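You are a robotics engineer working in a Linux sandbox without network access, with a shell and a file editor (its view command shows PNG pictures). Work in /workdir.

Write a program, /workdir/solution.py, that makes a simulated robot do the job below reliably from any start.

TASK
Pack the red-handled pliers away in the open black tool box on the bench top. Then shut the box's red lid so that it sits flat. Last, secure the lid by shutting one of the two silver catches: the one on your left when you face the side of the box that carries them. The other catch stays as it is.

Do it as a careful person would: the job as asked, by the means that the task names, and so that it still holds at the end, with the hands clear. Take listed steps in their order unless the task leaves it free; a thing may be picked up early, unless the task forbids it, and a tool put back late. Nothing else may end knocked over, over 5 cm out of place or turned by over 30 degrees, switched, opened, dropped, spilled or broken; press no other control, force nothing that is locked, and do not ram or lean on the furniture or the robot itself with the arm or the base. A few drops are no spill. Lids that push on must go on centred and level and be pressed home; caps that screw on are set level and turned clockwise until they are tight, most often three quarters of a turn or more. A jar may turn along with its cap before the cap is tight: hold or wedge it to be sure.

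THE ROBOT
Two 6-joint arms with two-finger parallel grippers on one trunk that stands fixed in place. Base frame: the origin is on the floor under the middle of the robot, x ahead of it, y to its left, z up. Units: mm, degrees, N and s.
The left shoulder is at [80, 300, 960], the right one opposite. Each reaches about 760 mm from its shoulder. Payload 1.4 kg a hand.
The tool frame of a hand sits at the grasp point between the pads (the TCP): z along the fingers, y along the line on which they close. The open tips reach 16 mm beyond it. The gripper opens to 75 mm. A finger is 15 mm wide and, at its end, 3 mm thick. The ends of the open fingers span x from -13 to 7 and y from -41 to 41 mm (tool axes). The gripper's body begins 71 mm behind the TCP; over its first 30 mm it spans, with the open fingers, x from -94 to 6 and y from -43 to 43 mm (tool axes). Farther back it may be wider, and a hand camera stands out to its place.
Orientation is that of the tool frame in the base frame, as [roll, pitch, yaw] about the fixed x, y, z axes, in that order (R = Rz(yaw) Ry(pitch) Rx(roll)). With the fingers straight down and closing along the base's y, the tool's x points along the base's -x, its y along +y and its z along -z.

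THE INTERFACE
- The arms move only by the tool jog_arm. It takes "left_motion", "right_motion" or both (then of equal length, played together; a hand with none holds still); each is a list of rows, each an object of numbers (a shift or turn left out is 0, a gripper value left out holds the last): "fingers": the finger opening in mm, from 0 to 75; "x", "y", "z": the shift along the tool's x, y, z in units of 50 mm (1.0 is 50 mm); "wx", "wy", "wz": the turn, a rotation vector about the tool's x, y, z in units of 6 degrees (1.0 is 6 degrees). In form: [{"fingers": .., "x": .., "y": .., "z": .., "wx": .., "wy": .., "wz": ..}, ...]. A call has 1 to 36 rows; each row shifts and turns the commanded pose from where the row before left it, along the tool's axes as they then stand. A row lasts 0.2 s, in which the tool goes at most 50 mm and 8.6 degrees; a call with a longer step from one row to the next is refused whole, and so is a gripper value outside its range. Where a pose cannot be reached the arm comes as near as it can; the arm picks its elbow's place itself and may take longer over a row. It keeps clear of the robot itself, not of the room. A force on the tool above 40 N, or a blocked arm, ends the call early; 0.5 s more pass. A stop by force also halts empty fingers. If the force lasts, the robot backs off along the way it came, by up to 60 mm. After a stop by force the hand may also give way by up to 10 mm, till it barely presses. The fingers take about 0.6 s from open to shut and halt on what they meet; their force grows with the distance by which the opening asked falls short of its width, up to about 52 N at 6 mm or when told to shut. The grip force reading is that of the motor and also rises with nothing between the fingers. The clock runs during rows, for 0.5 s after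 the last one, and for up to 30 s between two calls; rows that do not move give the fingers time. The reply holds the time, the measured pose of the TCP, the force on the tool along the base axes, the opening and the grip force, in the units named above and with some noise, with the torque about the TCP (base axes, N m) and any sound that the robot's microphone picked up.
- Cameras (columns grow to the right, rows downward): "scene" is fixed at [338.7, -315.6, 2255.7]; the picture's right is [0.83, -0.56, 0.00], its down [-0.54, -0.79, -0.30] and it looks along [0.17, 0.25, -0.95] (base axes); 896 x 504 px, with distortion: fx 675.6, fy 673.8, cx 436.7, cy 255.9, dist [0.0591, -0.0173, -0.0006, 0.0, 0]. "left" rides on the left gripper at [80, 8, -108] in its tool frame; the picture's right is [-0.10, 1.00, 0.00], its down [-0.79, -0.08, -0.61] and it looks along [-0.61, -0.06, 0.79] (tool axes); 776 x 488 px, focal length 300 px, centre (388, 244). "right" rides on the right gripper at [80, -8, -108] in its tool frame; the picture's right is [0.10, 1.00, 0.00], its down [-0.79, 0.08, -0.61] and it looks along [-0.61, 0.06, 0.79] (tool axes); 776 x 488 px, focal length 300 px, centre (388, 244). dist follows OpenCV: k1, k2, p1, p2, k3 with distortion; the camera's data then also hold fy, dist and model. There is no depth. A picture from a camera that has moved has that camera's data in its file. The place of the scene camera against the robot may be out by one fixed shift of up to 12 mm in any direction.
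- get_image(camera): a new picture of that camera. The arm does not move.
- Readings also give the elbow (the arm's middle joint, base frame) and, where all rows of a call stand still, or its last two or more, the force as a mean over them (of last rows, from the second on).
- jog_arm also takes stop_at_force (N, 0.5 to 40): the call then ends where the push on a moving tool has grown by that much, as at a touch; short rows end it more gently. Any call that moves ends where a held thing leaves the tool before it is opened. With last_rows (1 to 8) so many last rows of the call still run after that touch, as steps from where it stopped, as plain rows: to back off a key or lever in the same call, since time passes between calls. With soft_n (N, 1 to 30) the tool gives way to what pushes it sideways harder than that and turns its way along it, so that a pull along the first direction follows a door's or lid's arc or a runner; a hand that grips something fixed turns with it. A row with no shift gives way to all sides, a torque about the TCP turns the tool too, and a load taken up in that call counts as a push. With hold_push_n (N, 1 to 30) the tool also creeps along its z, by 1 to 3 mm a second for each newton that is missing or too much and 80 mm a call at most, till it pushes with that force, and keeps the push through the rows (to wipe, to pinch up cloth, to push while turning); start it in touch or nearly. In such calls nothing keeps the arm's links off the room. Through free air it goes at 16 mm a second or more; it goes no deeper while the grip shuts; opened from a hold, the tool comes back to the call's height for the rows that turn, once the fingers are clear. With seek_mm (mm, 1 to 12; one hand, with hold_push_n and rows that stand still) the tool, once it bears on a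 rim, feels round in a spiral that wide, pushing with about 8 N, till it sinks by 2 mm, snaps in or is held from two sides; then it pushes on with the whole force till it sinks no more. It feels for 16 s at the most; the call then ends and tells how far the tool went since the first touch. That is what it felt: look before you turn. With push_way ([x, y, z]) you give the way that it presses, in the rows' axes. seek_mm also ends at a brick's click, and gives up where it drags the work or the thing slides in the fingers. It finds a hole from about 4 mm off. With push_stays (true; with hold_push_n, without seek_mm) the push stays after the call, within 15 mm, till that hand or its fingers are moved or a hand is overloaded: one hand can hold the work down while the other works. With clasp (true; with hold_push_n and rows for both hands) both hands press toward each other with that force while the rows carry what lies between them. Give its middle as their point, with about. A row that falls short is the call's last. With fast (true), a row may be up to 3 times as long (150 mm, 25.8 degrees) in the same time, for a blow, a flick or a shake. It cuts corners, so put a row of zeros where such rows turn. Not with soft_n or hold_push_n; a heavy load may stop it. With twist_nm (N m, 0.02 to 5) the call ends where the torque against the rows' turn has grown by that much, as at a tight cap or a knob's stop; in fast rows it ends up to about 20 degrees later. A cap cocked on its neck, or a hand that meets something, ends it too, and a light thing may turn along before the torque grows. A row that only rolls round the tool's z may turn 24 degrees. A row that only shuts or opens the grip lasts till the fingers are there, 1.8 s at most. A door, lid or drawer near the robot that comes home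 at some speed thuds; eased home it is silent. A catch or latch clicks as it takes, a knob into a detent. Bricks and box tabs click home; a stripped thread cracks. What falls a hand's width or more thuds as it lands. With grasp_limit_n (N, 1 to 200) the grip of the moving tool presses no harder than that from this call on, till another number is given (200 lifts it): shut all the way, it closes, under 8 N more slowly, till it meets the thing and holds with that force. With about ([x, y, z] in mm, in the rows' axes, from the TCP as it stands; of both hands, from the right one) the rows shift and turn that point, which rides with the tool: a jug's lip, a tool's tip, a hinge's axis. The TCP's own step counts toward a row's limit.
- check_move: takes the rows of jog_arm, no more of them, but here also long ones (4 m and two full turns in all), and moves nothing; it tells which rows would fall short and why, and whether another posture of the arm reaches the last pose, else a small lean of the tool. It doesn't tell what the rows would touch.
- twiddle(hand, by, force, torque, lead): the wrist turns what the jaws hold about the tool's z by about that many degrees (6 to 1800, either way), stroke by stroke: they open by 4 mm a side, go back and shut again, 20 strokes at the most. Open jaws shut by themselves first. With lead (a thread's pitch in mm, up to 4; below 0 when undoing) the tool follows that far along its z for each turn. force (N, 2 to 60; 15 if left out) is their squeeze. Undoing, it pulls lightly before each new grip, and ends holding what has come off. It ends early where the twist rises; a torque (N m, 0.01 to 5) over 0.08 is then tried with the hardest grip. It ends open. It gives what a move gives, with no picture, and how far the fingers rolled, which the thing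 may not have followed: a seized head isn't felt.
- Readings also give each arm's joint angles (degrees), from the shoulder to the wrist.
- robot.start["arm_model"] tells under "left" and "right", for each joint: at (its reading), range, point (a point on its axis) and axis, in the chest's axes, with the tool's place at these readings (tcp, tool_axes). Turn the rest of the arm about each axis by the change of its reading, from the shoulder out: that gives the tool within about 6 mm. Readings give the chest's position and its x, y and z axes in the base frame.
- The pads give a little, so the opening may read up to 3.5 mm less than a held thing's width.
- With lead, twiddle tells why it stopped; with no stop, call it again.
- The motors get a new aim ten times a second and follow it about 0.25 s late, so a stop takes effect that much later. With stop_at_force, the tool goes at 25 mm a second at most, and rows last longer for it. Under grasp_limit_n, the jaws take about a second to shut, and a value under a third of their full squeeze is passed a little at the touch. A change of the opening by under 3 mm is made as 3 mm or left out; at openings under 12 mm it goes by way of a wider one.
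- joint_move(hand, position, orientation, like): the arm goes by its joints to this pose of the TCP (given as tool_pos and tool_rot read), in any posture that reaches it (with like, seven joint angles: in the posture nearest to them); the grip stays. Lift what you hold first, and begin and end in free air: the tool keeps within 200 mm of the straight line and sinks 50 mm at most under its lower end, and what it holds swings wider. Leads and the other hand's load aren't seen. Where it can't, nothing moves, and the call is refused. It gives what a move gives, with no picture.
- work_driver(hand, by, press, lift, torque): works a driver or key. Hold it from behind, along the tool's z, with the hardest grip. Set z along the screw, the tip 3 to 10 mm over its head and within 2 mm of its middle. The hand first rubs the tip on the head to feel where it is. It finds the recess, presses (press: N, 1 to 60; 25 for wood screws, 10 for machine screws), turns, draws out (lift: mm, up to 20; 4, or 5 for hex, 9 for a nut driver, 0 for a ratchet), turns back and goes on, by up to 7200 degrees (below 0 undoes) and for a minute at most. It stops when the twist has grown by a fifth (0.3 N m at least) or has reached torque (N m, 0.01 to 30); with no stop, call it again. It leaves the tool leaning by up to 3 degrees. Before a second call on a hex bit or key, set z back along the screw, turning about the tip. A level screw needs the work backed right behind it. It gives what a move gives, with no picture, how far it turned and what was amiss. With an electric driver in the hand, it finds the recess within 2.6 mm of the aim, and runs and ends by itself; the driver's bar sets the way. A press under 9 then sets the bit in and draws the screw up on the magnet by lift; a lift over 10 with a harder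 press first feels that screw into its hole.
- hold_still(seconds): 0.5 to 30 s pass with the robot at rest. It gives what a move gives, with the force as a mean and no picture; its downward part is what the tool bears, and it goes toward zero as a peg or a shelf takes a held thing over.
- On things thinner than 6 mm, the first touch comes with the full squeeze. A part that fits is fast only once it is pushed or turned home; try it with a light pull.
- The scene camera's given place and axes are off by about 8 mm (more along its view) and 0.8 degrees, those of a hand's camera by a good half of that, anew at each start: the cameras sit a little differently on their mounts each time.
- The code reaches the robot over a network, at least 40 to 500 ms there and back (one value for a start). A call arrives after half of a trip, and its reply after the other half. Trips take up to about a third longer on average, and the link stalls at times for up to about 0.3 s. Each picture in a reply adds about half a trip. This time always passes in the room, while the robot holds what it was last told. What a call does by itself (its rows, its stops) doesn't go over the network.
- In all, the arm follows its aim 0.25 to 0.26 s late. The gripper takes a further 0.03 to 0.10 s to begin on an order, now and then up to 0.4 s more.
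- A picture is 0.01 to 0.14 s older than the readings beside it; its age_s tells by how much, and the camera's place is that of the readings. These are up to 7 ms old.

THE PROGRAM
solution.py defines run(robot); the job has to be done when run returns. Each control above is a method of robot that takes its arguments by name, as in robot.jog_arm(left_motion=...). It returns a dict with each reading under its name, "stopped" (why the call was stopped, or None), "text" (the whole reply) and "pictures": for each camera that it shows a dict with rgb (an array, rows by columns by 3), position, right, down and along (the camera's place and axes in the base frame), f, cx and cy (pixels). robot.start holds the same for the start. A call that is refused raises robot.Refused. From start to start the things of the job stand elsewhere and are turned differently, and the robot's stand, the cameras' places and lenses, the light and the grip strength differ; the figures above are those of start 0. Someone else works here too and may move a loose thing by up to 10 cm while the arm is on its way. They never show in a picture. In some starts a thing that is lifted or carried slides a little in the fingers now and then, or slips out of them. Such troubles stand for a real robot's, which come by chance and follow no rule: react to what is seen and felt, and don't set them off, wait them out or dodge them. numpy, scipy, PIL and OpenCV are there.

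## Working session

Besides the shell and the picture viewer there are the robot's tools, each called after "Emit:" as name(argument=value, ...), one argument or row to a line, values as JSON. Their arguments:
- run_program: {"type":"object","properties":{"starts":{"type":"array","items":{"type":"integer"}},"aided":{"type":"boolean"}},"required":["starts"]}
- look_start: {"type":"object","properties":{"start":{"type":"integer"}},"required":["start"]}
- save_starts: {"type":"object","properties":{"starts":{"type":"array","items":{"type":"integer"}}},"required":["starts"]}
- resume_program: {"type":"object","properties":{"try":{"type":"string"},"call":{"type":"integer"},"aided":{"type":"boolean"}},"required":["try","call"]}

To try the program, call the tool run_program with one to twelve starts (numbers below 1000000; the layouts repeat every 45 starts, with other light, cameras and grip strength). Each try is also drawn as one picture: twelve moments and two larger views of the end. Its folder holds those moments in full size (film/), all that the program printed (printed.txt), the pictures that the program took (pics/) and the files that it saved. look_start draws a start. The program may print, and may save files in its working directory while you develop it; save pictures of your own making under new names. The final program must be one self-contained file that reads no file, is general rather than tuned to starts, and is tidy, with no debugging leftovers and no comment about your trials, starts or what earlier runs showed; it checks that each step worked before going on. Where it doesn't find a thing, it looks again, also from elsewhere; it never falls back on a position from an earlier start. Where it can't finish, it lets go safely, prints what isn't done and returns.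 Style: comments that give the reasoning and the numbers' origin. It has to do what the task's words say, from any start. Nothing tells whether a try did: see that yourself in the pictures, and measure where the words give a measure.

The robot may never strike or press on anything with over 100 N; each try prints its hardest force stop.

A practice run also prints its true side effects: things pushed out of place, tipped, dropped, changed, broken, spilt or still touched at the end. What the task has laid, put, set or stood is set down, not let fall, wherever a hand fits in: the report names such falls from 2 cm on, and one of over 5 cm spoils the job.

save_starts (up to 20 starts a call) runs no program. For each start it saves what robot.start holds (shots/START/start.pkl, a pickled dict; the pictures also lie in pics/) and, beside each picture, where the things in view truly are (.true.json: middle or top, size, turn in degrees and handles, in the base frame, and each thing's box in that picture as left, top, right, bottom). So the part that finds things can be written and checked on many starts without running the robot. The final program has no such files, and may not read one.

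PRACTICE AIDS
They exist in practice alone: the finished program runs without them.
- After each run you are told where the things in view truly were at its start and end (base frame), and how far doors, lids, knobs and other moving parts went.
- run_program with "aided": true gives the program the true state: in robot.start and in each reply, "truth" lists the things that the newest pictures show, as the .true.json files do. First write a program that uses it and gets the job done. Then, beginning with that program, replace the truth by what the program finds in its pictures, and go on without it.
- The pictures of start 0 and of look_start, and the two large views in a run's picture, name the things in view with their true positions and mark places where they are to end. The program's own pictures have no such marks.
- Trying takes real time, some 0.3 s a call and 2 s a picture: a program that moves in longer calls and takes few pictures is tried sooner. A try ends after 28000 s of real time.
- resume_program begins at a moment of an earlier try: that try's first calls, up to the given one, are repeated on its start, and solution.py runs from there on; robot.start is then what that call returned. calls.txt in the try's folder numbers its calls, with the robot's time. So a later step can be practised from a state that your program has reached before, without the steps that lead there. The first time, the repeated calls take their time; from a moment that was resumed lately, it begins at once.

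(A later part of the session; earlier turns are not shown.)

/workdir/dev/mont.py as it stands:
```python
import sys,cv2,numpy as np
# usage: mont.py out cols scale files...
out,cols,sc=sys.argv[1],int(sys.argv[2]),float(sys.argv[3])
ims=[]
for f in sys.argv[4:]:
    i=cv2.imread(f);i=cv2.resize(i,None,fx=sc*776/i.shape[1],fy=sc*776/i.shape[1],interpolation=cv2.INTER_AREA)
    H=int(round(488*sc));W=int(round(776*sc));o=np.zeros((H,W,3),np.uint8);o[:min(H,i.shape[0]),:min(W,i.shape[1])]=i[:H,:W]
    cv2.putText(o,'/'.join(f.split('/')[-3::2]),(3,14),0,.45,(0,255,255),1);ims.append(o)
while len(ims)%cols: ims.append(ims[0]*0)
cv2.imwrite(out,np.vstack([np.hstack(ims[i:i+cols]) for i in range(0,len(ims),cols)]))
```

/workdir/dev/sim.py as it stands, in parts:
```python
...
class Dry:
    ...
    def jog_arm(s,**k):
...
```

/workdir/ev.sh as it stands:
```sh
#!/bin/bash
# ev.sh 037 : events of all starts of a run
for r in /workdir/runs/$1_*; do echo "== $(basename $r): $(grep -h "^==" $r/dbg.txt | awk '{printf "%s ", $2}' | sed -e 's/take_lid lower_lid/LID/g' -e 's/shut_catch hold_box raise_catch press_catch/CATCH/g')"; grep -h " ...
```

Emit:
run_program(
  starts=[45,65,56,47,66,70,73,69,60,59],
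  aided=true,
)

```text
start 45: the program ran to its end; ended at 314 s after 125 calls; force stops 0; side effects: none; picture: runs/040_start45/film.png
truly, at the start (base frame, mm): pliers middle [610.0, -237.0, 868.0], turned -150.0 degrees; tool box top [677.0, -31.0, 863.0], turned 4.0 degrees; tool box lid middle [665.0, 144.0, 1078.0], turned to 105.0 degrees (shut 0.0, open 105.0); tool box left catch middle [575.0, -181.0, 939.0], turned to 90.0 degrees (shut 0.0, open 90.0); rubber mallet middle [600.0, 500.0, 889.0], turned -80.0 degrees; oily hose clamp middle [630.0, -556.0, 866.0], turned 0.0 degrees; tool box middle [677.0, -31.0, 921.0], turned 4.0 degrees; steel angle bracket middle [810.0, 283.0, 885.0], turned -70.0 degrees; tool box right catch middle [799.0, -166.0, 939.0], turned to 90.0 degrees (shut 0.0, open 90.0)
truly, at the end (base frame, mm): tool box lid middle [680.0, -40.0, 1026.0], turned to -0.0 degrees (shut 0.0, open 105.0); tool box left catch middle [579.0, -166.0, 986.0], turned to 0.0 degrees (shut 0.0, open 90.0); rubber mallet middle [600.0, 500.0, 889.0], turned -80.0 degrees; oily hose clamp middle [630.0, -556.0, 866.0], turned 0.0 degrees
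truly, parts that move: tool box lid turns from 0 (shut) to 105 (open) degrees: 105 at the start, -0 to 105 on the way, -0 at the end; tool box left catch turns from 0 (shut) to 90 (open) degrees: 90 at the start, 0 to 90 on the way, 0 at the end; tool box right catch turns from 0 (shut) to 90 (open) degrees: 90 at the start, 90 to 90 on the way, 90 at the end; ultrasonic bath timer knob turns from 0 (shut) to 270 (open) degrees: 0 at the start, 0 to 0 on the way, 0 at the end
trouble: the left arm was stopped on its way

start 65: the program ran to its end; ended at 241 s after 108 calls; force stops 0; side effects: none; picture: runs/040_start65/film.png
truly, at the start (base frame, mm): pliers middle [660.0, -310.0, 868.0], turned 19.0 degrees; tool box top [691.0, -36.0, 863.0], turned 18.0 degrees; tool box lid middle [637.0, 131.0, 1078.0], turned to 105.0 degrees (shut 0.0, open 105.0); tool box left catch middle [628.0, -206.0, 939.0], turned to 90.0 degrees (shut 0.0, open 90.0); rubber mallet middle [650.0, 350.0, 889.0], turned -80.0 degrees; oily hose clamp middle [680.0, -576.0, 866.0], turned 0.0 degrees; tool box middle [691.0, -36.0, 921.0], turned 18.0 degrees
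truly, at the end (base frame, mm): tool box lid middle [690.0, -38.0, 1026.0], turned to -0.0 degrees (shut 0.0, open 105.0); tool box left catch middle [618.0, -182.0, 986.0], turned to 0.0 degrees (shut 0.0, open 90.0); rubber mallet middle [650.0, 350.0, 889.0], turned -80.0 degrees
truly, parts that move: tool box lid turns from 0 (shut) to 105 (open) degrees: 105 at the start, -0 to 105 on the way, -0 at the end; tool box left catch turns from 0 (shut) to 90 (open) degrees: 90 at the start, -0 to 90 on the way, 0 at the end; tool box right catch turns from 0 (shut) to 90 (open) degrees: 90 at the start, 90 to 90 on the way, 90 at the end

start 56: the program ran to its end; ended at 321 s after 122 calls; force stops 0; side effects: none; picture: runs/040_start56/film.png
truly, at the start (base frame, mm): pliers middle [594.0, -200.0, 868.0], turned -58.0 degrees; tool box top [685.0, 46.0, 863.0], turned 0.0 degrees; tool box lid middle [685.0, 221.0, 1078.0], turned to 105.0 degrees (shut 0.0, open 105.0); tool box left catch middle [573.0, -97.0, 939.0], turned to 90.0 degrees (shut 0.0, open 90.0); rubber mallet middle [650.0, 500.0, 889.0], turned -80.0 degrees; oily hose clamp middle [680.0, -426.0, 866.0], turned 0.0 degrees; tool box middle [685.0, 46.0, 921.0], turned 0.0 degrees; oily hose clamp middle [680.0, -556.0, 866.0], turned 0.0 degrees
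truly, at the end (base frame, mm): pliers middle [699.0, 41.0, 872.0], turned -20.0 degrees; tool box top [685.0, 46.0, 863.0], turned 0.0 degrees; tool box lid middle [685.0, 221.0, 1078.0], turned to 105.0 degrees (shut 0.0, open 105.0); tool box left catch middle [573.0, -97.0, 939.0], turned to 90.0 degrees (shut 0.0, open 90.0); rubber mallet middle [650.0, 500.0, 889.0], turned -80.0 degrees
truly, parts that move: tool box lid turns from 0 (shut) to 105 (open) degrees: 105 at the start, 105 to 105 on the way, 105 at the end; tool box left catch turns from 0 (shut) to 90 (open) degrees: 90 at the start, 90 to 90 on the way, 90 at the end; tool box right catch turns from 0 (shut) to 90 (open) degrees: 90 at the start, 90 to 90 on the way, 90 at the end; ultrasonic bath timer knob turns from 0 (shut) to 270 (open) degrees: 0 at the start, 0 to 0 on the way, 0 at the end
trouble: the left hand does not get to its place
trouble: the left hand does not get to its place
trouble: the left hand does not get to its place
trouble: the left hand does not get to its place
Not done: shutting the lid, shutting the left catch; the left hand does not get to its place.

start 47: the program ran to its end; ended at 265 s after 111 calls; force stops 0; side effects: none; picture: runs/040_start47/film.png
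truly, at the start (base frame, mm): pliers middle [691.0, -287.0, 868.0], turned -6.0 degrees; tool box top [692.0, -43.0, 863.0], turned 10.0 degrees; tool box lid middle [663.0, 130.0, 1078.0], turned to 105.0 degrees (shut 0.0, open 105.0); tool box left catch middle [605.0, -203.0, 939.0], turned to 90.0 degrees (shut 0.0, open 90.0); rubber mallet middle [650.0, 350.0, 889.0], turned -80.0 degrees; tool box middle [692.0, -43.0, 921.0], turned 10.0 degrees; oily hose clamp middle [680.0, -576.0, 866.0], turned 0.0 degrees; vice screw bar middle [465.0, 700.0, 906.0], turned to -0.0 degrees (shut 0.0, open 200.0); vice jaw middle [540.0, 700.0, 930.0], slid to -0.0 (shut 0.0, open 80.0)
truly, at the end (base frame, mm): tool box lid middle [693.0, -47.0, 1026.0], turned to -0.0 degrees (shut 0.0, open 105.0); tool box left catch middle [602.0, -180.0, 986.0], turned to 0.0 degrees (shut 0.0, open 90.0); rubber mallet middle [650.0, 350.0, 889.0], turned -80.0 degrees; vice screw bar middle [465.0, 700.0, 906.0], turned to -0.0 degrees (shut 0.0, open 200.0)
truly, parts that move: tool box lid turns from 0 (shut) to 105 (open) degrees: 105 at the start, -0 to 105 on the way, -0 at the end; tool box left catch turns from 0 (shut) to 90 (open) degrees: 90 at the start, -0 to 90 on the way, 0 at the end; vice screw bar turns from 0 (shut) to 200 (open) degrees: -0 at the start, -0 to -0 on the way, -0 at the end; vice jaw slides from 0 (shut) to 80 (open) mm: -0 at the start, -0 to -0 on the way, -0 at the end; tool box right catch turns from 0 (shut) to 90 (open) degrees: 90 at the start, 90 to 90 on the way, 90 at the end

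start 66: the program ran to its end; ended at 309 s after 111 calls; force stops 0; side effects: none; picture: runs/040_start66/film.png
truly, at the start (base frame, mm): pliers middle [693.0, -345.0, 868.0], turned -146.0 degrees; tool box top [680.0, 99.0, 863.0], turned 21.0 degrees; tool box lid middle [617.0, 263.0, 1078.0], turned to 105.0 degrees (shut 0.0, open 105.0); tool box left catch middle [626.0, -74.0, 939.0], turned to 90.0 degrees (shut 0.0, open 90.0); oily hose clamp middle [680.0, -476.0, 866.0], turned 0.0 degrees; rubber mallet middle [650.0, 450.0, 889.0], turned -80.0 degrees; oily hose clamp middle [680.0, -606.0, 866.0], turned 0.0 degrees; tool box middle [680.0, 99.0, 921.0], turned 21.0 degrees
truly, at the end (base frame, mm): tool box lid middle [682.0, 95.0, 1026.0], turned to -0.0 degrees (shut 0.0, open 105.0); tool box left catch middle [619.0, -54.0, 986.0], turned to 0.0 degrees (shut 0.0, open 90.0); rubber mallet middle [650.0, 450.0, 889.0], turned -80.0 degrees
truly, parts that move: tool box lid turns from 0 (shut) to 105 (open) degrees: 105 at the start, -0 to 105 on the way, -0 at the end; tool box left catch turns from 0 (shut) to 90 (open) degrees: 90 at the start, -0 to 90 on the way, 0 at the end; tool box right catch turns from 0 (shut) to 90 (open) degrees: 90 at the start, 90 to 90 on the way, 90 at the end; ultrasonic bath timer knob turns from 0 (shut) to 270 (open) degrees: 0 at the start, 0 to 0 on the way, 0 at the end; ultrasonic bath power button slides from 0 (shut) to 2 (open) mm: -0 at the start, -0 to -0 on the way, -0 at the end

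start 70: the program ran to its end; ended at 330 s after 110 calls; force stops 0; side effects: none; picture: runs/040_start70/film.png
truly, at the start (base frame, mm): pliers middle [584.0, -216.0, 868.0], turned 120.0 degrees; tool box top [701.0, 96.0, 863.0], turned 21.0 degrees; tool box lid middle [639.0, 260.0, 1078.0], turned to 105.0 degrees (shut 0.0, open 105.0); tool box left catch middle [646.0, -77.0, 939.0], turned to 90.0 degrees (shut 0.0, open 90.0); rubber mallet middle [600.0, 500.0, 889.0], turned -80.0 degrees; oily hose clamp middle [630.0, -426.0, 866.0], turned 0.0 degrees; oily hose clamp middle [630.0, -556.0, 866.0], turned 0.0 degrees; tool box middle [701.0, 96.0, 921.0], turned 21.0 degrees
truly, at the end (base frame, mm): pliers middle [734.0, 82.0, 872.0], turned 179.0 degrees; tool box top [701.0, 96.0, 863.0], turned 21.0 degrees; tool box lid middle [639.0, 260.0, 1078.0], turned to 105.0 degrees (shut 0.0, open 105.0); tool box left catch middle [646.0, -77.0, 939.0], turned to 90.0 degrees (shut 0.0, open 90.0); rubber mallet middle [600.0, 500.0, 889.0], turned -80.0 degrees; oily hose clamp middle [630.0, -426.0, 866.0], turned 0.0 degrees; oily hose clamp middle [630.0, -556.0, 866.0], turned 0.0 degrees
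truly, parts that move: tool box lid turns from 0 (shut) to 105 (open) degrees: 105 at the start, 105 to 105 on the way, 105 at the end; tool box left catch turns from 0 (shut) to 90 (open) degrees: 90 at the start, 90 to 90 on the way, 90 at the end; tool box right catch turns from 0 (shut) to 90 (open) degrees: 90 at the start, 90 to 90 on the way, 90 at the end; ultrasonic bath timer knob turns from 0 (shut) to 270 (open) degrees: 0 at the start, 0 to 0 on the way, 0 at the end
trouble: the left hand does not get to its place
trouble: the left hand does not get to its place
trouble: the left hand does not get to its place
trouble: the left hand does not get to its place
Not done: shutting the lid, shutting the left catch; the left hand does not get to its place.

start 73: the program ran to its end; ended at 296 s after 117 calls; force stops 0; side effects: none; picture: runs/040_start73/film.png
truly, at the start (base frame, mm): pliers middle [624.0, -259.0, 868.0], turned 47.0 degrees; tool box top [714.0, 10.0, 863.0], turned 14.0 degrees; tool box lid middle [672.0, 180.0, 1078.0], turned to 105.0 degrees (shut 0.0, open 105.0); tool box left catch middle [640.0, -156.0, 939.0], turned to 90.0 degrees (shut 0.0, open 90.0); rubber mallet middle [650.0, 450.0, 889.0], turned -80.0 degrees; oily hose clamp middle [680.0, -476.0, 866.0], turned 0.0 degrees; oily hose clamp middle [680.0, -606.0, 866.0], turned 0.0 degrees; tool box middle [714.0, 10.0, 921.0], turned 14.0 degrees
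truly, at the end (base frame, mm): tool box lid middle [715.0, 6.0, 1026.0], turned to -0.0 degrees (shut 0.0, open 105.0); tool box left catch middle [634.0, -134.0, 986.0], turned to 0.0 degrees (shut 0.0, open 90.0); rubber mallet middle [650.0, 450.0, 889.0], turned -80.0 degrees
truly, parts that move: tool box lid turns from 0 (shut) to 105 (open) degrees: 105 at the start, -0 to 105 on the way, -0 at the end; tool box left catch turns from 0 (shut) to 90 (open) degrees: 90 at the start, -0 to 90 on the way, 0 at the end; tool box right catch turns from 0 (shut) to 90 (open) degrees: 90 at the start, 90 to 90 on the way, 90 at the end

start 69: the program ran to its end; ended at 347 s after 130 calls; force stops 1, the hardest at 40 N; side effects: none; picture: runs/040_start69/film.png
truly, at the start (base frame, mm): pliers middle [737.0, -442.0, 868.0], turned 87.0 degrees; tool box top [684.0, -38.0, 863.0], turned 5.0 degrees; tool box lid middle [670.0, 137.0, 1078.0], turned to 105.0 degrees (shut 0.0, open 105.0); tool box left catch middle [584.0, -189.0, 939.0], turned to 90.0 degrees (shut 0.0, open 90.0); rubber mallet middle [600.0, 450.0, 889.0], turned -80.0 degrees; greasy bearing middle [550.0, -750.0, 866.0], turned 0.0 degrees; oily hose clamp middle [630.0, -606.0, 866.0], turned 0.0 degrees; oily hose clamp middle [630.0, -476.0, 866.0], turned 0.0 degrees; greasy bearing middle [550.0, -810.0, 866.0], turned 0.0 degrees; tool box middle [684.0, -38.0, 921.0], turned 5.0 degrees
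truly, at the end (base frame, mm): tool box lid middle [684.0, -42.0, 1026.0], turned to -0.0 degrees (shut 0.0, open 105.0); tool box left catch middle [582.0, -166.0, 986.0], turned to 0.0 degrees (shut 0.0, open 90.0); rubber mallet middle [600.0, 450.0, 889.0], turned -80.0 degrees; oily hose clamp middle [630.0, -476.0, 866.0], turned 0.0 degrees
truly, parts that move: tool box lid turns from 0 (shut) to 105 (open) degrees: 105 at the start, -0 to 105 on the way, -0 at the end; tool box left catch turns from 0 (shut) to 90 (open) degrees: 90 at the start, -0 to 90 on the way, 0 at the end; tool box right catch turns from 0 (shut) to 90 (open) degrees: 90 at the start, 90 to 90 on the way, 90 at the end; ultrasonic bath timer knob turns from 0 (shut) to 270 (open) degrees: 0 at the start, 0 to 0 on the way, 0 at the end; ultrasonic bath power button slides from 0 (shut) to 2 (open) mm: -0 at the start, -0 to -0 on the way, -0 at the end; spray bottle trigger turns from 0 (shut) to 20 (open) degrees: -0 at the start, -0 to -0 on the way, -0 at the end

start 60: the program ran to its end; ended at 262 s after 91 calls; force stops 1, the hardest at 40 N; side effects: none; picture: runs/040_start60/film.png
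truly, at the start (base frame, mm): pliers middle [670.0, -211.0, 868.0], turned -120.0 degrees; tool box top [710.0, -2.0, 863.0], turned 0.0 degrees; tool box lid middle [710.0, 173.0, 1078.0], turned to 105.0 degrees (shut 0.0, open 105.0); tool box left catch middle [598.0, -145.0, 939.0], turned to 90.0 degrees (shut 0.0, open 90.0); rubber mallet middle [650.0, 450.0, 889.0], turned -80.0 degrees; oily hose clamp middle [680.0, -476.0, 866.0], turned 0.0 degrees; oily hose clamp middle [680.0, -606.0, 866.0], turned 0.0 degrees; tool box middle [710.0, -2.0, 921.0], turned 0.0 degrees
truly, at the end (base frame, mm): pliers middle [721.0, -222.0, 868.0], turned -147.0 degrees; tool box top [710.0, -2.0, 863.0], turned 0.0 degrees; tool box lid middle [710.0, 173.0, 1078.0], turned to 105.0 degrees (shut 0.0, open 105.0); tool box left catch middle [598.0, -145.0, 939.0], turned to 90.0 degrees (shut 0.0, open 90.0); rubber mallet middle [650.0, 450.0, 889.0], turned -80.0 degrees; oily hose clamp middle [680.0, -476.0, 866.0], turned 0.0 degrees
truly, parts that move: tool box lid turns from 0 (shut) to 105 (open) degrees: 105 at the start, 105 to 105 on the way, 105 at the end; tool box left catch turns from 0 (shut) to 90 (open) degrees: 90 at the start, 90 to 90 on the way, 90 at the end; tool box right catch turns from 0 (shut) to 90 (open) degrees: 90 at the start, 90 to 90 on the way, 90 at the end; ultrasonic bath timer knob turns from 0 (shut) to 270 (open) degrees: 0 at the start, 0 to 0 on the way, 0 at the end
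trouble: the hand does not get down far enough to let go
trouble: the hand does not get down far enough to let go
trouble: the hand does not get down far enough to let go
trouble: the hand does not get down far enough to let go
Not done: packing the pliers, shutting the lid, shutting the left catch; the hand does not get down far enough to let go.

start 59: the program ran to its end; ended at 346 s after 145 calls; force stops 0; side effects: none; picture: runs/040_start59/film.png
truly, at the start (base frame, mm): pliers middle [585.0, -245.0, 868.0], turned -61.0 degrees; tool box top [723.0, 64.0, 863.0], turned 2.0 degrees; tool box lid middle [717.0, 239.0, 1078.0], turned to 105.0 degrees (shut 0.0, open 105.0); tool box left catch middle [616.0, -82.0, 939.0], turned to 90.0 degrees (shut 0.0, open 90.0); rubber mallet middle [650.0, 500.0, 889.0], turned -80.0 degrees; oily hose clamp middle [680.0, -556.0, 866.0], turned 0.0 degrees; tool box middle [723.0, 64.0, 921.0], turned 2.0 degrees
truly, at the end (base frame, mm): tool box lid middle [723.0, 60.0, 1026.0], turned to -0.0 degrees (shut 0.0, open 105.0); tool box left catch middle [615.0, -60.0, 986.0], turned to 0.0 degrees (shut 0.0, open 90.0); rubber mallet middle [650.0, 500.0, 889.0], turned -80.0 degrees
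truly, parts that move: tool box lid turns from 0 (shut) to 105 (open) degrees: 105 at the start, -0 to 105 on the way, -0 at the end; tool box left catch turns from 0 (shut) to 90 (open) degrees: 90 at the start, -0 to 90 on the way, 0 at the end; tool box right catch turns from 0 (shut) to 90 (open) degrees: 90 at the start, 90 to 90 on the way, 90 at the end
```

```bash
cd /workdir && ./ev.sh 040 200 5; echo; sed -n '/== take_lid/,$p' runs/040_start56/dbg.txt | head -24 | sed -e 's/array//g' -e 's/  */ /g' | cut -c1-220; echo;  sed -n '/== take_lid/,$p' runs/040_start70/dbg.txt | head -12 | sed -e 's/array//g' -e 's/  */ /g' | cut -c1-220
```

```text
== 040_start45: pick_up pick_up pick_up lay_down LID shut_catch hold_box CATCH 
   #34 ['right']  stopped in row 10 (right hand): the held thing left the tool []
   #80 ['left']  None ["left hand out of reach, approached as far as the arm can: row 1 (row 1: the arm can't take that pose from this posture; short by 0.0 mm and 4.0 degrees)"]
   #92 ['left']  None ["left hand out of reach, approached as far as the arm can: row 19 (row 19: the arm can't take that pose from this posture; short by 4.0 mm and 3.0 degrees)"]
TROUBLE g the left arm was stopped on its way
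 #65 pliers True (63, 92) tries 16 [ 641.8  -39.4 -161.4] 0 [([636.0, -23.0, 872.0], -161.0)]
== 040_start47: nudge pick_up lay_down LID CATCH 
   #101 ['left', 'right']  stopped in row 8 (right hand): the arm was blocked ['heard: click']
 #58 pliers True (65, 92) tries 16 [693.4  -1.2 348. ] 0 [([699.0, -22.0, 872.0], -13.0)]
== 040_start56: nudge pick_up hand_over lay_down take_lid take_lid take_lid take_lid 
   #70 ['left']  None ['left hand out of reach, approached as far as the arm can: row 1 (row 1: the arm is stretched; short by 0.0 mm and 4.0 degrees)']
TROUBLE shut_lid the left hand does not get to its place
TROUBLE shut_lid the left hand does not get to its place
TROUBLE shut_lid the left hand does not get to its place
TROUBLE shut_lid the left hand does not get to its place
 #74 pliers True (63, 92) tries 16 [698.5  40.4 340.3] 0 [([699.0, 41.0, 872.0], -20.0)]
== 040_start59: pick_up pick_up hand_over pick_up hand_over lay_down LID CATCH 
   #42 ['right']  stopped in row 6 (right hand): the held thing left the tool []
   #139 ['left']  stopped in row 4 (left hand): the held thing left the tool []
 #90 pliers True (58, 92) tries 16 [734.9  44.  331.4] 0 [([725.0, 39.0, 872.0], -28.0)]
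== 040_start60: pick_up pick_up lay_down lay_down lay_down lay_down lay_down 
TROUBLE pack_pliers the hand does not get down far enough to let go
TROUBLE pack_pliers the hand does not get down far enough to let go
   #64 ['right']  stopped in row 7 (right hand): the arm was blocked []
   #67 ['right']  stopped in row 20 (right hand): the force on the tool passed its limit at 40 N (the readings are from after the stop) []
   #68 ['right']  stopped in row 25 (right hand): the arm was blocked []
 #33 pliers True (51, 78) tries 17 [ 594.8 -218.1  264.8] 25 [([588.0, -211.0, 868.0], -81.0)]
== 040_start65: pick_up lay_down LID CATCH 
   #96 ['left', 'right']  stopped in row 8 (right hand): the arm was blocked ['heard: click']
   #100 ['right']  None ["right hand out of reach, approached as far as the arm can: row 6 (row 6: the arm can't take that pose from this posture; short by 8.0 mm and 0.0 degrees)"]
 #51 pliers True (76, 92) tries 8 [711.7   1.6  -2. ] 1 [([710.0, -3.0, 872.0], -3.0)]
== 040_start66: pick_up hand_over lay_down LID CATCH 
   #105 ['left']  stopped in row 5 (left hand): the held thing left the tool []
 #60 pliers True (71, 92) tries 16 [639.3  95.8 173.4] 0 [([625.0, 92.0, 872.0], 175.0)]
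== 040_start69: nudge pick_up pick_up lay_down LID CATCH 
   #46 ['right']  stopped in row 12 (right hand): the held thing left the tool []
   #120 ['left', 'right']  stopped in row 6 (right hand): the force on the tool passed its limit at 40 N (the readings are from after the stop) ['heard: click']
 #75 pliers True (69, 92) tries 16 [ 717.4  -31.9 -162.8] 0 [([722.0, -26.0, 872.0], -161.0)]
== 040_start70: pick_up hand_over lay_down take_lid take_lid take_lid take_lid 
   #58 ['left']  None ['left hand out of reach, approached as far as the arm can: row 1 (row 1: the arm is stretched; short by 0.0 mm and 3.0 degrees)']
TROUBLE shut_lid the left hand does not get to its place
TROUBLE shut_lid the left hand does not get to its place
TROUBLE shut_lid the left hand does not get to its place
TROUBLE shut_lid the left hand does not get to its place
 #62 pliers True (62, 92) tries 16 [732.   87.1 176.4] 0 [([734.0, 82.0, 872.0], 179.0)]
== 040_start73: pick_up nudge pick_up lay_down LID CATCH 
 #68 pliers True (61, 92) tries 16 [740.9  38.4 344.7] 0 [([734.0, 32.0, 872.0], -14.0)]

== take_lid #77
 #78 grip left (75.0,) {} -> 74.9 0.0
 #79 t=222 l to [ 435.4 221.2 1126.4] err [-18. 8.9 -17.9] dq [ -0.5 -5. 10.5 -10.1 -0.2 0.6] F [0.2, 1.1, 2.1] w 74.9 
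 #80 look left True (32, 37, ([ 0.4, 0.4, -0.2, -0.2, 0.2, -0.4, 0. ])) tries 1 box [688.4 50.9 0.5] tcp-in-box moved [-0.8 -0.6 0.1] [-0.7 0.4 0.1 1.7 -1.4 -0.5] [8.5 3.4 0.9]
 #81 t=226 l to [ 456. 221.9 1126.4] err [-16.7 7.7 -23.3] dq [ -0.6 -3.5 10.8 -11. -0.3 0.8] F [-0.6, -0.8, -0.9] w 74.9 
 #81 settle 0x err [-16.7 7.7 -23.3]
 #82 t=228 l to [ 456. 221.9 1126.4] err [-16.7 8.2 -23.8] dq [ -0.5 -3.5 10.8 -10.8 -0.1 0.6] F [-0.5, 1.9, -1.9] w 74.9 
 #82 settle 0x err [-16.7 8.2 -23.8]
TROUBLE shut_lid the left hand does not get to its place
 #83 t=230 l to [ 439.3 230.1 1102.7] err [-13.4 6.2 -23.8] dq [ -0.3 -1.1 9.1 -10.9 -0. 0.3] F [2.3, -1.2, 1.2] w 74.9 
 #84 t=233 l to [ 389.4 229.3 1099.7] err [-15.6 8.3 -25.5] dq [ -0.3 -4.3 10.7 -10.5 -0. 0.2] F [0.9, 1.2, -2.7] w 74.9 
 #85 t=237 l to [ 270. 340. 1010.] err [-10.2 2.2 -37.3] dq [-3.3 -5.6 12.5 -9.8 -3.2 -2.6] F [-1.2, -2.4, -1.7] w 74.9 
 #86 look scene True (126, 172, ([ 0.7, 0.2, 0. , 0.2, 0. , -0.1, 0. ])) tries 1 box [694. 52.8 0.4] tcp-in-box moved [-5.5 -2.8 0. ]
 #87 t=242 l to [ 361.8 89.9 1137.2] err [-17.1 8.9 -23.7] dq [ 2.6 -7.9 15.4 -10.2 3.2 1.4] F [-0.6, 3.0, -1.9] w 74.9 
 #88 look left True (132, 148, ([-0.4, -0.2, -0.4, 0.3, 0.1, 0.3, 0. ])) tries 1 box [691.8 51. 1. ] tcp-in-box moved [3.2 5.3 0.6] [-0.7 0.4 0.1 1.5 -1.3 -0.4] [9. 3.6 1.1]
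 #89 fit_lid True 105.0 [(41, 178), (46, 182), (49, 216), (132, 149)] [691.8 51. 1. ]
 KEPT 89
== take_lid #89
 #90 grip left (75.0,) {} -> 74.9 0.0
 #91 t=250 l to [ 437.9 219.6 1126.4] err [-16.9 8.2 -21.6] dq [ -0.6 -4.4 10.6 -10.1 -0.5 0.5] F [3.0, -1.8, 2.1] w 74.9 
 #92 look left True (32, 38, ([ 0.1, 1.3, 0.3, -0.7, -0.2, -0.6, 0. ])) tries 1 box [691.3 53.1 1.1] tcp-in-box moved [ 0.9 -2.7 -0.3] [-0.7 0.3 0.1 1.8 -1.3 -0.2] [9.4 2.7 1. ]
 #93 t=254 l to [ 457.1 221.6 1126.4] err [-15.8 7.6 -23.1] dq [ -0.7 -3.3 10.7 -11.1 -0.7 0.6] F [-2.7, 0.2, -2.8] w 74.9 
 #93 settle 0x err [-15.8 7.6 -23.1]
 #94 t=256 l to [ 457.1 221.6 1126.4] err [-16.2 8.5 -23.3] dq [ -0.8 -3.5 10.7 -10.8 -0.7 0.7] F [-2.9, 1.8, -1.5] w 74.9 

== take_lid #65
 #66 grip left (75.0,) {} -> 75.0 0.1
 #67 t=214 l to [ 401.8 165.1 1126.7] err [-14.6 -1.9 -15.6] dq [ 3. -0.4 7.8 -14.2 3.3 -4.9] F [-1.3, -0.6, 1.8] w 75.0 
 #68 look left True (27, 37, ([ 0.3, 0.6, 0.1, -0.6, 0.1, -0.7, 0. ])) tries 1 box [697.8 93.2 20.8] tcp-in-box moved [-0.4 -1.7 0.2] [ 0.3 0.1 -0.2 0.7 0.2 -1.2] [-3. -3.6 0.2]
 #69 t=217 l to [ 420.5 173.1 1126.7] err [-14.4 -1.2 -18. ] dq [ 2.7 -0.4 8.2 -13.9 3.1 -4.5] F [-2.6, 0.2, -1.6] w 75.0 
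 #69 settle 0x err [-14.4 -1.2 -18. ]
 #70 t=219 l to [ 420.5 173.1 1126.7] err [-13.1 -0.9 -20.6] dq [ 2.5 -0.1 8. -13.1 2.9 -3.9] F [-0.8, -1.4, -2.6] w 75.0 
 #70 settle 0x err [-13.1 -0.9 -20.6]
TROUBLE shut_lid the left hand does not get to its place
 #71 t=222 l to [ 407.4 172.3 1106.2] err [-10.5 -2.2 -11.8] dq [ 2.3 1.5 6.1 -14.6 2.1 -4.8] F [1.4, 1.7, 3.6] w 75.0 
 #72 t=224 l to [ 360.8 154.1 1104.2] err [-13.3 -2.7 -14.1] dq [ 3.4 5.3 7.5 -29.3 2.8 -14.1] F [0.9, 0.8, -0.2] w 75.0 
 #73 t=231 l to [ 270. 340. 1010.] err [ -9. -2.5 -24.7] dq [-0.5 -4.9 9.4 -6.9 -0.8 0.1] F [-2.6, -0.5, -3.4] w 75.0 
```

```bash
cd /workdir && sed -n '/== pick_up/,$p' runs/040_start60/dbg.txt | head -48 | sed -e 's/array//g' -e 's/  */ /g' | cut -c1-200
```

```text
== pick_up #24 [ 58. 180. 38. 10.]
 #25 grip right (np.float64(50.05959452990302),) {} -> 50.0 0.0
 #26 t=81 r to [ 624.3 -288.6 912.2] err [ 1.7 -0.8 4.8] dq [-0.1 -0.2 -0.6 0.2 0.1 0.1] F [-8.8, 1.0, -1.3] w 50.0 
 #27 look right True (63, 66, ([-0.8, -0.4, 0.1, 0.1, -0.6, 0.2, 0. ])) tries 1 box [701.3 -11.7 -0.8] tcp-in-box moved [1.5 1.1 0.5] [-0.3 0.2 0.1 3.3 1.5 -2.2] [ 1.2 -0.2 -0.8]
 #27 pliers True (50, 75) tries 17 [ 593.7 -219.3 264.9] 25 [([588.0, -211.0, 868.0], -81.0)]
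 #28 truth pliers@[588, -211, 868]/-81.0/1 x lid=105.0 catch=90.0 ol box@[710, -2, 921]/0.0/0
 #29 t=91 r to [ 537.4 -268. 999.3] err [-1.8 0.3 -4.2] dq [0.1 0.2 0.3 0.3 0.4 0.2] F [10.2, -1.5, 1.6] w 50.0 
 #30 look right True (41, 53, ([ 1.1, -1.8, 0.2, 0.2, -0.1, -0.7, 0. ])) tries 1 box [701.1 -11.7 -0.7] tcp-in-box moved [-0.5 3.1 0.1] [-0.3 0.2 0.1 3.6 1.2 -2.7] [ 2.4 1.9 -1.3]
 #30 pliers True (65, 81) tries 1 [ 595.3 -218.5 264.7] 26 [([588.0, -211.0, 868.0], -81.0)]
 KEPT 30
== pick_up #30 [ 58. 180. 38. 10.]
 #31 grip right (np.float64(55.49159640413602),) {} -> 56.0 0.1
 #32 t=100 r to [ 585.2 -292.9 912.2] err [-1. -1.4 2.6] dq [-0.1 -0.2 -0.3 0.6 0.1 0.1] F [-8.3, 1.3, -1.0] w 56.0 
 #33 look right True (61, 64, ([-0.7, 0.5, 0.1, -0.1, 0.2, 0.1, 0. ])) tries 1 box [700.9 -11.7 -0.7] tcp-in-box moved [ 1.2 -1. -0.4] [-0.4 0.1 0.1 3.5 1.2 -2.7] [ 3. 1.5 -1.8]
 #33 pliers True (51, 78) tries 17 [ 594.8 -218.1 264.8] 25 [([588.0, -211.0, 868.0], -81.0)]
 #34 t=106 r to [ 584.9 -292.5 912.2] err [ 0.7 -1.2 -2.3] dq [-0.1 0.1 0.5 -0.6 -0. 0.2] F [-5.1, 0.5, -1.6] w 56.0 
 #37 settle 3x err [ 1.1 -0.2 0.8]
 #38 t=114 r to [ 587.9 -282.8 873.8] err [ 0.6 -3.4 7.6] dq [-0.4 -0.3 -1. 1. -0.2 0.2] F [6.8, -3.4, 5.7] w 56.2 
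 #39 t=116 r to [ 588.6 -286.3 881.3] err [-0.1 -1.3 -0.3] dq [-0. -0.1 0.1 -0.2 0.3 0.5] F [5.1, -2.6, 3.8] w 56.0 ('push', [0.0, 0.0, -2.0])
 #40 grip right (0,) {} -> 25.0 51.9
 #41 t=120 r to [ 584.9 -292.5 912.2] err [0.6 1.7 5.2] dq [ 0.3 -0.8 0.2 -0.3 0.5 0.4] F [-8.2, 2.2, -4.0] w 25.0 
 #42 truth pliers@[597, -206, 905]/-96.0/1 x lid=105.0 catch=90.0 ol box@[710, -2, 921]/0.0/0
 plan_lay right 22.0
 KEPT 42
== lay_down #42 right 
 plan_lay right 22.0
 #43 t=130 r to [ 663.8 -9.7 1163.7] err [ 1.2 -0.6 -15. ] dq [-0.1 0.5 0.8 0.8 -0. 0.4] F [8.9, 3.9, 3.1] w 23.9 
 #44 look right True (69, 69, ([ 1.2, 1.2, 1.1, 0. , -0.6, -0.2, 0. ])) tries 1 box [700.6 -11.3 -0.7] tcp-in-box moved [-0.2 -2.3 -4.7] [-0.5 0.2 0.1 4.3 0.8 -3.1] [ 3.4 0.6 -3.2]
 #45 t=133 r to [ 663.5 -9.3 1163.7] err [-1.8 -2.8 12. ] dq [-0.2 0.3 -2.8 1.9 -0.1 0.3] F [5.6, 3.3, 2.4] w 23.9 
 #48 settle 3x err [-0.8 -0. -3.9]
 #49 t=146 r to [692. 23.3 919.1] err [ 3.7 1.4 25.2] dq [-0. -1.3 -1.2 -0.2 -0. 0.1] F [-10.4, -5.9, -1.7] w 23.9 
 #50 t=149 r to [689.4 24.6 883.3] err [10.7 7.7 46.9] dq [ 0. -1.3 -3.5 -1.2 -0.7 -0. ] F [-12.3, -5.4, -0.8] w 23.9 
 #51 t=156 r to [ 663.5 -9.3 1163.7] err [-1.7 2. -9.6] dq [ 0.2 0.8 -0.9 2.1 -0.1 0.2] F [4.4, 2.6, -0.7] w 23.9 
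TROUBLE pack_pliers the hand does not get down far enough to let go
 #52 look scene True (128, 140, ([ 0.1, 0. , 0. , 0.2, 0.2, -0. , 0. ])) tries 1 box [701.3 -11. -0.7] tcp-in-box moved [-0.7 -0.4 0. ]
 plan_lay right 21.9
 KEPT 52
== lay_down #52 right 
 plan_lay right 21.9
 #53 t=160 r to [ 691.6 12.1 1110.3] err [-2.4 1. -4.2] dq [ 0.2 0.3 -1. 2.1 0.1 0.4] F [-0.8, 0.1, -0.3] w 23.9 
 #54 look right True (65, 65, ([ 0.4, -0.6, -0.2, 0.4, 0.1, -0.6, 0. ])) tries 1 box [701.4 -11.3 -0.8] tcp-in-box moved [-1.3 1.5 0.6] [-0.4 0.2 0.1 4.3 0.7 -3. ] [ 3. 0.8 -2.8]
 #55 t=162 r to [ 691.8 11.9 1110.3] err [-1.9 1.5 -2.4] dq [ 0.1 0.4 -1.1 1.8 -0.1 0.2] F [3.8, 2.1, 1.1] w 23.9 
 #55 settle 0x err [-1.9 1.5 -2.4]
 #56 t=168 r to [694.2 22.9 911.2] err [ 5.7 1.5 25. ] dq [-0.1 -0.6 -2.3 -0. 0.2 -0.1] F [1.1, 0.2, 1.3] w 23.9 
 #57 t=171 r to [690.3 22.3 883.1] err [ 8.9 9.9 35.7] dq [ 0.3 -1.1 -1.7 -2.6 -0.3 -0.1] F [-10.8, -5.1, -1.1] w 23.9 
 #58 t=176 r to [ 691.8 11.9 1110.3] err [ 1.4 2.4 -21. ] dq [ 0. 1.8 -0.9 1.8 -0.4 0.6] F [-1.0, -0.3, -4.2] w 23.9 
TROUBLE pack_pliers the hand does not get down far enough to let go
 #59 look scene True (136, 156, ([-0. , 0. , 0. , 0.1, 0.1, 0. , 0. ])) tries 1 box [701.5 -11.1 -0.7] tcp-in-box moved [-0. 1. 0.]
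```

```bash
cd /workdir && ls runs/040_start60/ runs/040_start60/film | tr '\n' ' '; sed -n '/#59 look/,$p' runs/040_start60/dbg.txt | grep -v "KEPT\|plan_lay\|look" | sed -e 's/array//g' -e 's/  */ /g' | cut -c1-170 | head -50; python3 dev/mont.py /tmp/m.png 2 0.8 runs/040_start60/v033_pliers.jpg runs/040_start60/v044_right.jpg runs/040_start60/v054_right.jpg runs/040_start60/v052_scene.jpg
```

```text
runs/040_start60/: calls.txt dbg.txt film film.png pics printed.txt solution.py state_24.pkl state_30.pkl state_42.pkl state_52.pkl state_59.pkl state_69.pkl state_78.pkl v001_scene.jpg v004_scene.jpg v008_left.jpg v010_left.jpg v012_left.jpg v016_right.jpg v018_right.jpg v020_right.jpg v022_pliers.jpg v022_scene.jpg v024_pliers.jpg v024_right.jpg v027_pliers.jpg v027_right.jpg v028_snap_scene.jpg v030_pliers.jpg v030_right.jpg v033_pliers.jpg v033_right.jpg v042_snap_scene.jpg v044_right.jpg v052_scene.jpg v054_right.jpg v059_scene.jpg v061_right.jpg v069_scene.jpg v072_right.jpg v078_scene.jpg v080_right.jpg v088_snap_scene.jpg  runs/040_start60/film: 00_0s.png 01_7s.png 02_35s.png 03_65s.png 04_81s.png 05_101s.png 06_121s.png 07_146s.png 08_168s.png 09_188s.png 10_228s.png 11_262s.png == lay_down #59 right 
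 #60 t=180 r to [ 684.9 14.4 1130.8] err [-1.7 -0.6 2.3] dq [-0. 0.5 -2. 2.2 -0.1 0.3] F [5.7, 2.6, 0.1] w 23.9 
 #62 t=183 r to [ 685.1 14.4 1130.8] err [-2.1 -0.7 4.4] dq [ 0. 0.2 -1.7 1.8 -0. 0.4] F [-9.6, -4.0, -6.9] w 23.9 
 #64 ['right'] STOP/TEXT stopped in row 7 (right hand): the arm was blocked; the commanded pose is now the measured one []
 #64 settle 2x err [ -2.3 -1.2 -24. ]
 #65 t=190 r to [ 685.1 14.4 1130.8] err [ 3.9 2.1 -2.1] dq [-0.1 0.1 1.6 -3. -0.5 0.2] F [6.9, 3.9, -0.6] w 23.9 
 #66 settle 1x err [-0.9 -0. 2.4]
 #67 ['right'] STOP/TEXT stopped in row 20 (right hand): the force on the tool passed its limit at 40 N (the readings are from after the stop); the commanded pose is now 
 #67 t=197 r to [694.1 23.4 913.8] err [ 1.6 2.4 -1.6] dq [-0.1 3.7 -7.5 4.3 -1. -1.2] F [0.6, 0.0, -2.7] w 23.9 
 #68 ['right'] STOP/TEXT stopped in row 25 (right hand): the arm was blocked; the commanded pose is now the measured one []
 #68 t=203 r to [ 685.1 14.4 1130.8] err [ -6.7 -2.5 -15. ] dq [ 0.2 -1.2 2.3 2.7 0.5 0.6] F [-0.6, -0.1, 0.0] w 23.9 
TROUBLE pack_pliers the hand does not get down far enough to let go
== lay_down #69 right 
 #70 fix_aim right True
 #71 t=208 r to [ 679.6 -8.1 1138.1] err [ 1.4 -0.7 -15.2] dq [-0.2 0.9 -0. 1.3 -0.2 0.3] F [13.1, 6.2, 3.5] w 23.9 
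 #73 t=211 r to [ 679.6 -7.8 1138.1] err [-0. -0.4 -7.5] dq [-0.1 0.3 0.1 0.8 -0.2 0.2] F [2.0, 0.8, -3.4] w 23.9 
 #74 settle 1x err [0.7 0.8 2.7]
 #75 t=219 r to [693.3 22.8 915.3] err [ 1.2 0.8 12.8] dq [-0. -1.2 0.5 -0.7 -0.2 0.2] F [-12.8, -5.7, -2.9] w 23.9 
 #76 t=222 r to [689.6 24.4 883.3] err [ 7.9 4.7 35. ] dq [-0. -2.2 0.1 -2.7 -0.3 0.2] F [-10.6, -4.9, 0.3] w 23.9 
 #77 t=228 r to [ 679.6 -7.8 1138.1] err [ 0.3 2.2 -9.8] dq [ 0.1 0.7 -0.1 0.7 -0.2 0.3] F [8.4, 4.2, -0.7] w 23.9 
TROUBLE pack_pliers the hand does not get down far enough to let go
== lay_down #78 right 
 #79 t=234 r to [ 640.6 -317.5 984.1] err [ -6.5 -2.4 -10.4] dq [-0.2 0.2 0.9 1.1 0.3 0.1] F [13.9, -1.3, 0.6] w 23.9 
 #81 t=237 r to [ 640.5 -317.6 984.1] err [-2. 0. -1.5] dq [ 0. 0.1 -0.1 0.7 0.1 -0.2] F [1.3, -0.2, -1.7] w 23.9 
 #81 settle 0x err [-2. 0. -1.5]
 #82 t=241 r to [ 642.6 -274.7 887.5] err [ 9.4 -8.4 14.7] dq [-0.6 -1.1 -0.3 -1.8 0.8 0.2] F [-8.7, -1.5, -0.3] w 23.9 
 #83 t=243 r to [ 641.2 -268.5 873.7] err [ 6.9 -8.5 11.5] dq [-0.6 -1. 0. -1.3 0.8 0.1] F [-7.1, -1.9, -1.0] w 23.9 
 #84 t=246 r to [ 648.1 -277. 885.2] err [-1. -1.2 -6. ] dq [-0.1 0.6 -0. 0.1 0.2 0.1] F [-3.7, -1.1, 0.6] w 23.9 ('push', [0.0, 0.0, -2.0])
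 #85 grip right (0, 2) {} -> 24.7 4.9
 #86 grip right (41.9,) {} -> 41.8 0.0
 #87 t=253 r to [ 640.5 -317.6 984.1] err [ 1.1 0.5 -3.4] dq [ 0. 0.6 -0.4 0.1 -0.1 0.1] F [6.3, 0.0, 2.1] w 41.8 
 #88 truth pliers@[721, -222, 868]/-147.0/1 x lid=105.0 catch=90.0 ol box@[710, -2, 921]/0.0/0
 #89 t=255 r to [ 641.6 -317.1 980.7] err [-1. 0.2 -0.8] dq [ 0. -0.1 0.2 0.1 0.1 0. ] F [-0.8, -0.2, -2.1] w 41.8 
 #90 t=258 r to [ 609.6 -330.1 1016.9] err [ 0.4 1.6 -6.4] dq [ 0.2 0.7 -0. 0.1 -0. 0.1] F [5.2, 0.5, 0.5] w 41.8 
 #91 t=262 r to [ 270. -340. 1010.] err [ 0.6 0.1 -0.8] dq [ 0. 0.3 -0. -0. -0.1 -0.1] F [3.0, 0.3, 2.1] w 41.8 
```

View /tmp/m.png

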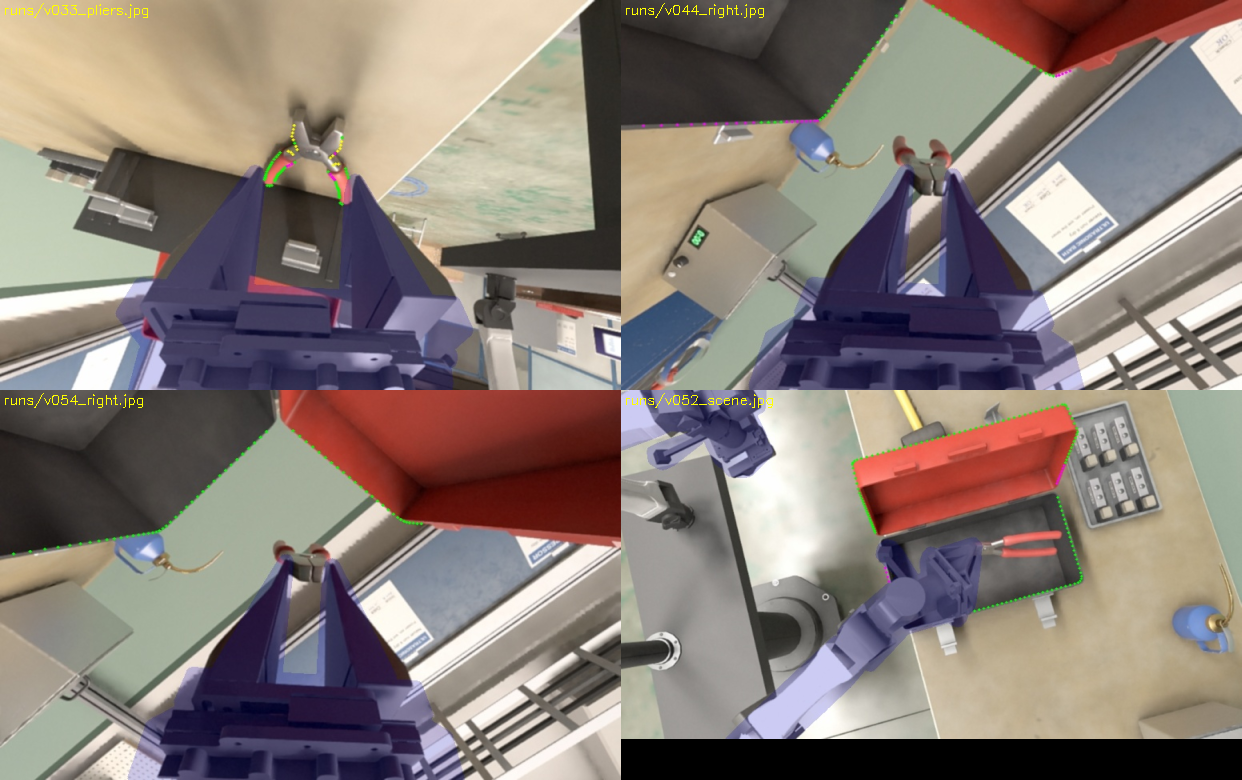

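View /workdir/runs/040_start60/film.png

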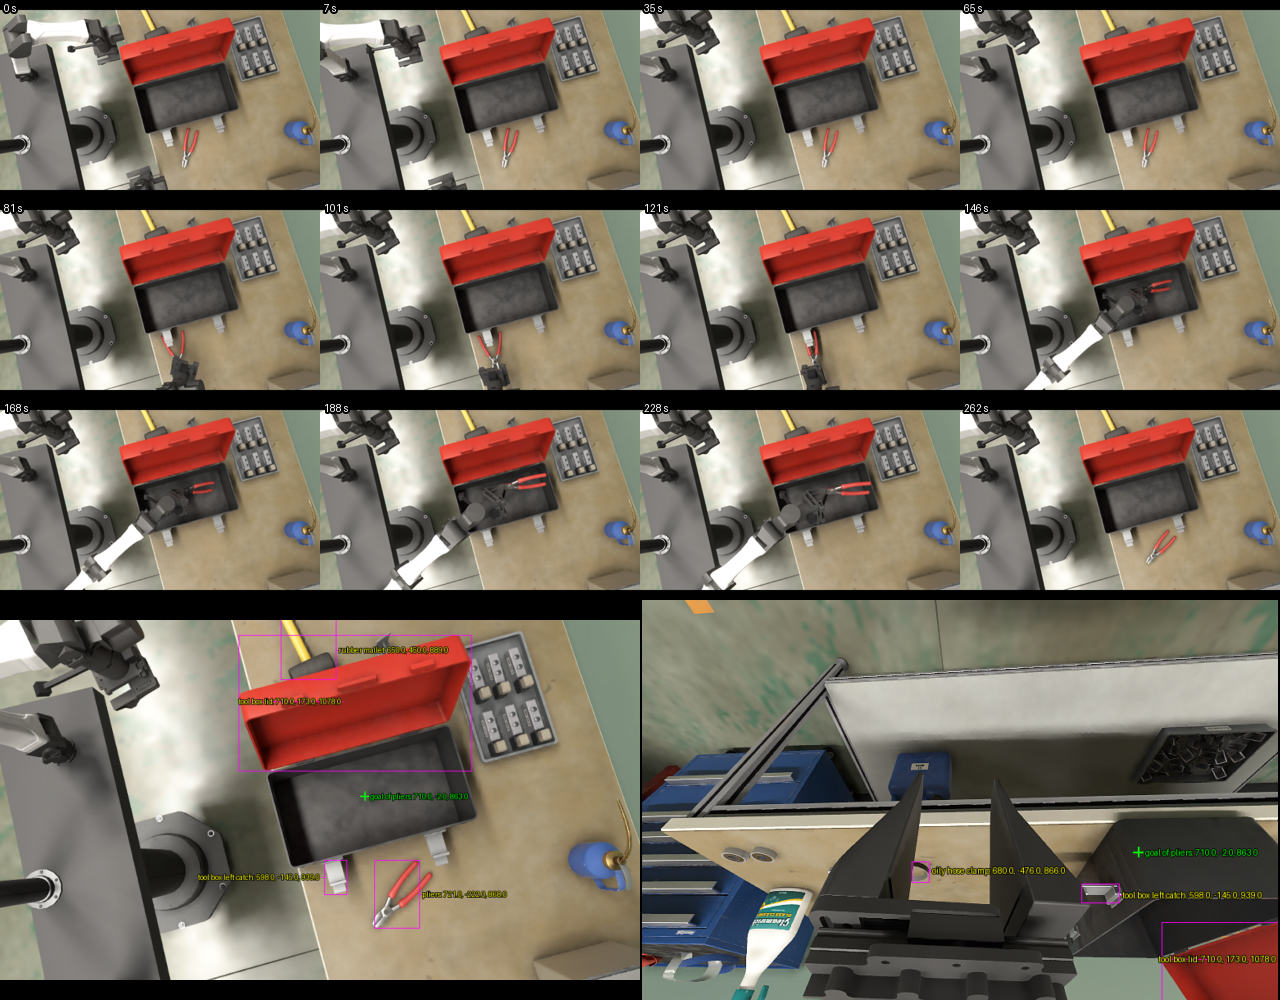

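```bash
cd /workdir && cat > solution.py <<'E'
def show(tag,r,h='left'):
    print(tag,r.get('clock'),r.get(h+'_tool_pos'),r.get(h+'_tool_rot'),r.get(h+'_joint angles'),r.get(h+'_width'),r.get('stopped'),[x for x in r['text'].split('\n') if not x.startswith(('stops so far','clock','left_','right_','chest','left joints','right joints','stopped'))])
def run(robot):
    show('start',robot.start)
    show('open',robot.jog_arm(left_motion=[{'fingers':71.6,'z':1e-3},{'z':-1e-3},{},{},{},{}],grasp_limit_n=200))
    show('still',robot.jog_arm(left_motion=[{},{},{}]))
    show('back',robot.jog_arm(left_motion=[{'z':-.2},{'z':-.2},{}]))
    show('up',robot.jog_arm(left_motion=[{'x':.15,'z':-.14}]*5+[{}]))
E
```

```text
(no output)
```

Emit:
resume_program(
  try="038_start11",
  call=65,
)

```text
start 11: the program ran to its end; ended at 164 s after 4 calls; force stops 0; side effects: tool box is still touched; picture: runs/041_start11/film.png
truly, at the start (base frame, mm): pliers middle [594.0, -200.0, 868.0], turned -58.0 degrees; tool box top [685.0, 46.0, 863.0], turned 0.0 degrees; tool box lid middle [685.0, 221.0, 1078.0], turned to 105.0 degrees (shut 0.0, open 105.0); tool box left catch middle [573.0, -97.0, 939.0], turned to 90.0 degrees (shut 0.0, open 90.0); rubber mallet middle [650.0, 500.0, 889.0], turned -80.0 degrees; oily hose clamp middle [680.0, -426.0, 866.0], turned 0.0 degrees; tool box middle [685.0, 46.0, 921.0], turned 0.0 degrees; oily hose clamp middle [680.0, -556.0, 866.0], turned 0.0 degrees; greasy bearing middle [600.0, -700.0, 866.0], turned 0.0 degrees
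truly, at the end (base frame, mm): pliers middle [676.0, 44.0, 872.0], turned -23.0 degrees; tool box top [660.0, 53.0, 863.0], turned -1.0 degrees; tool box lid middle [663.0, 228.0, 1078.0], turned to 105.0 degrees (shut 0.0, open 105.0); tool box left catch middle [545.0, -88.0, 939.0], turned to 90.0 degrees (shut 0.0, open 90.0); tool box middle [660.0, 53.0, 921.0], turned -1.0 degrees; tool box right catch middle [769.0, -92.0, 939.0], turned to 90.0 degrees (shut 0.0, open 90.0); rubber mallet middle [650.0, 500.0, 889.0], turned -80.0 degrees; steel angle bracket middle [860.0, 359.0, 885.0], turned -70.0 degrees; oily hose clamp middle [680.0, -426.0, 866.0], turned 0.0 degrees
truly, parts that move: tool box lid turns from 0 (shut) to 105 (open) degrees: 105 at the start, 105 to 105 on the way, 105 at the end; tool box left catch turns from 0 (shut) to 90 (open) degrees: 90 at the start, 90 to 90 on the way, 90 at the end; tool box right catch turns from 0 (shut) to 90 (open) degrees: 90 at the start, 90 to 90 on the way, 90 at the end
start 156.7 [663.6, 36.9, 890.3] [178.6, 47.0, 157.4] [24.1, 66.0, 0.0, 33.4, 33.6, 92.5, 1.0] 54.3 None []
open 159.6 [663.6, 38.5, 890.7] [178.2, 46.9, 157.3] [24.1, 65.9, 0.0, 33.5, 33.7, 92.8, 0.9] 71.4 None []
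still 160.8 [663.6, 38.5, 890.7] [178.2, 46.9, 157.3] [24.1, 65.9, 0.0, 33.5, 33.7, 92.8, 0.9] 71.4 None []
back 162.1 [652.7, 42.9, 891.4] [178.4, 46.5, 157.6] [24.1, 60.6, 0.0, 43.3, 29.6, 92.8, 1.2] 71.4 None []
up 164.0 [611.5, 60.3, 896.4] [178.4, 48.3, 157.5] [24.2, 44.8, 0.0, 72.2, 14.8, 92.9, 1.1] 71.4 None []
```

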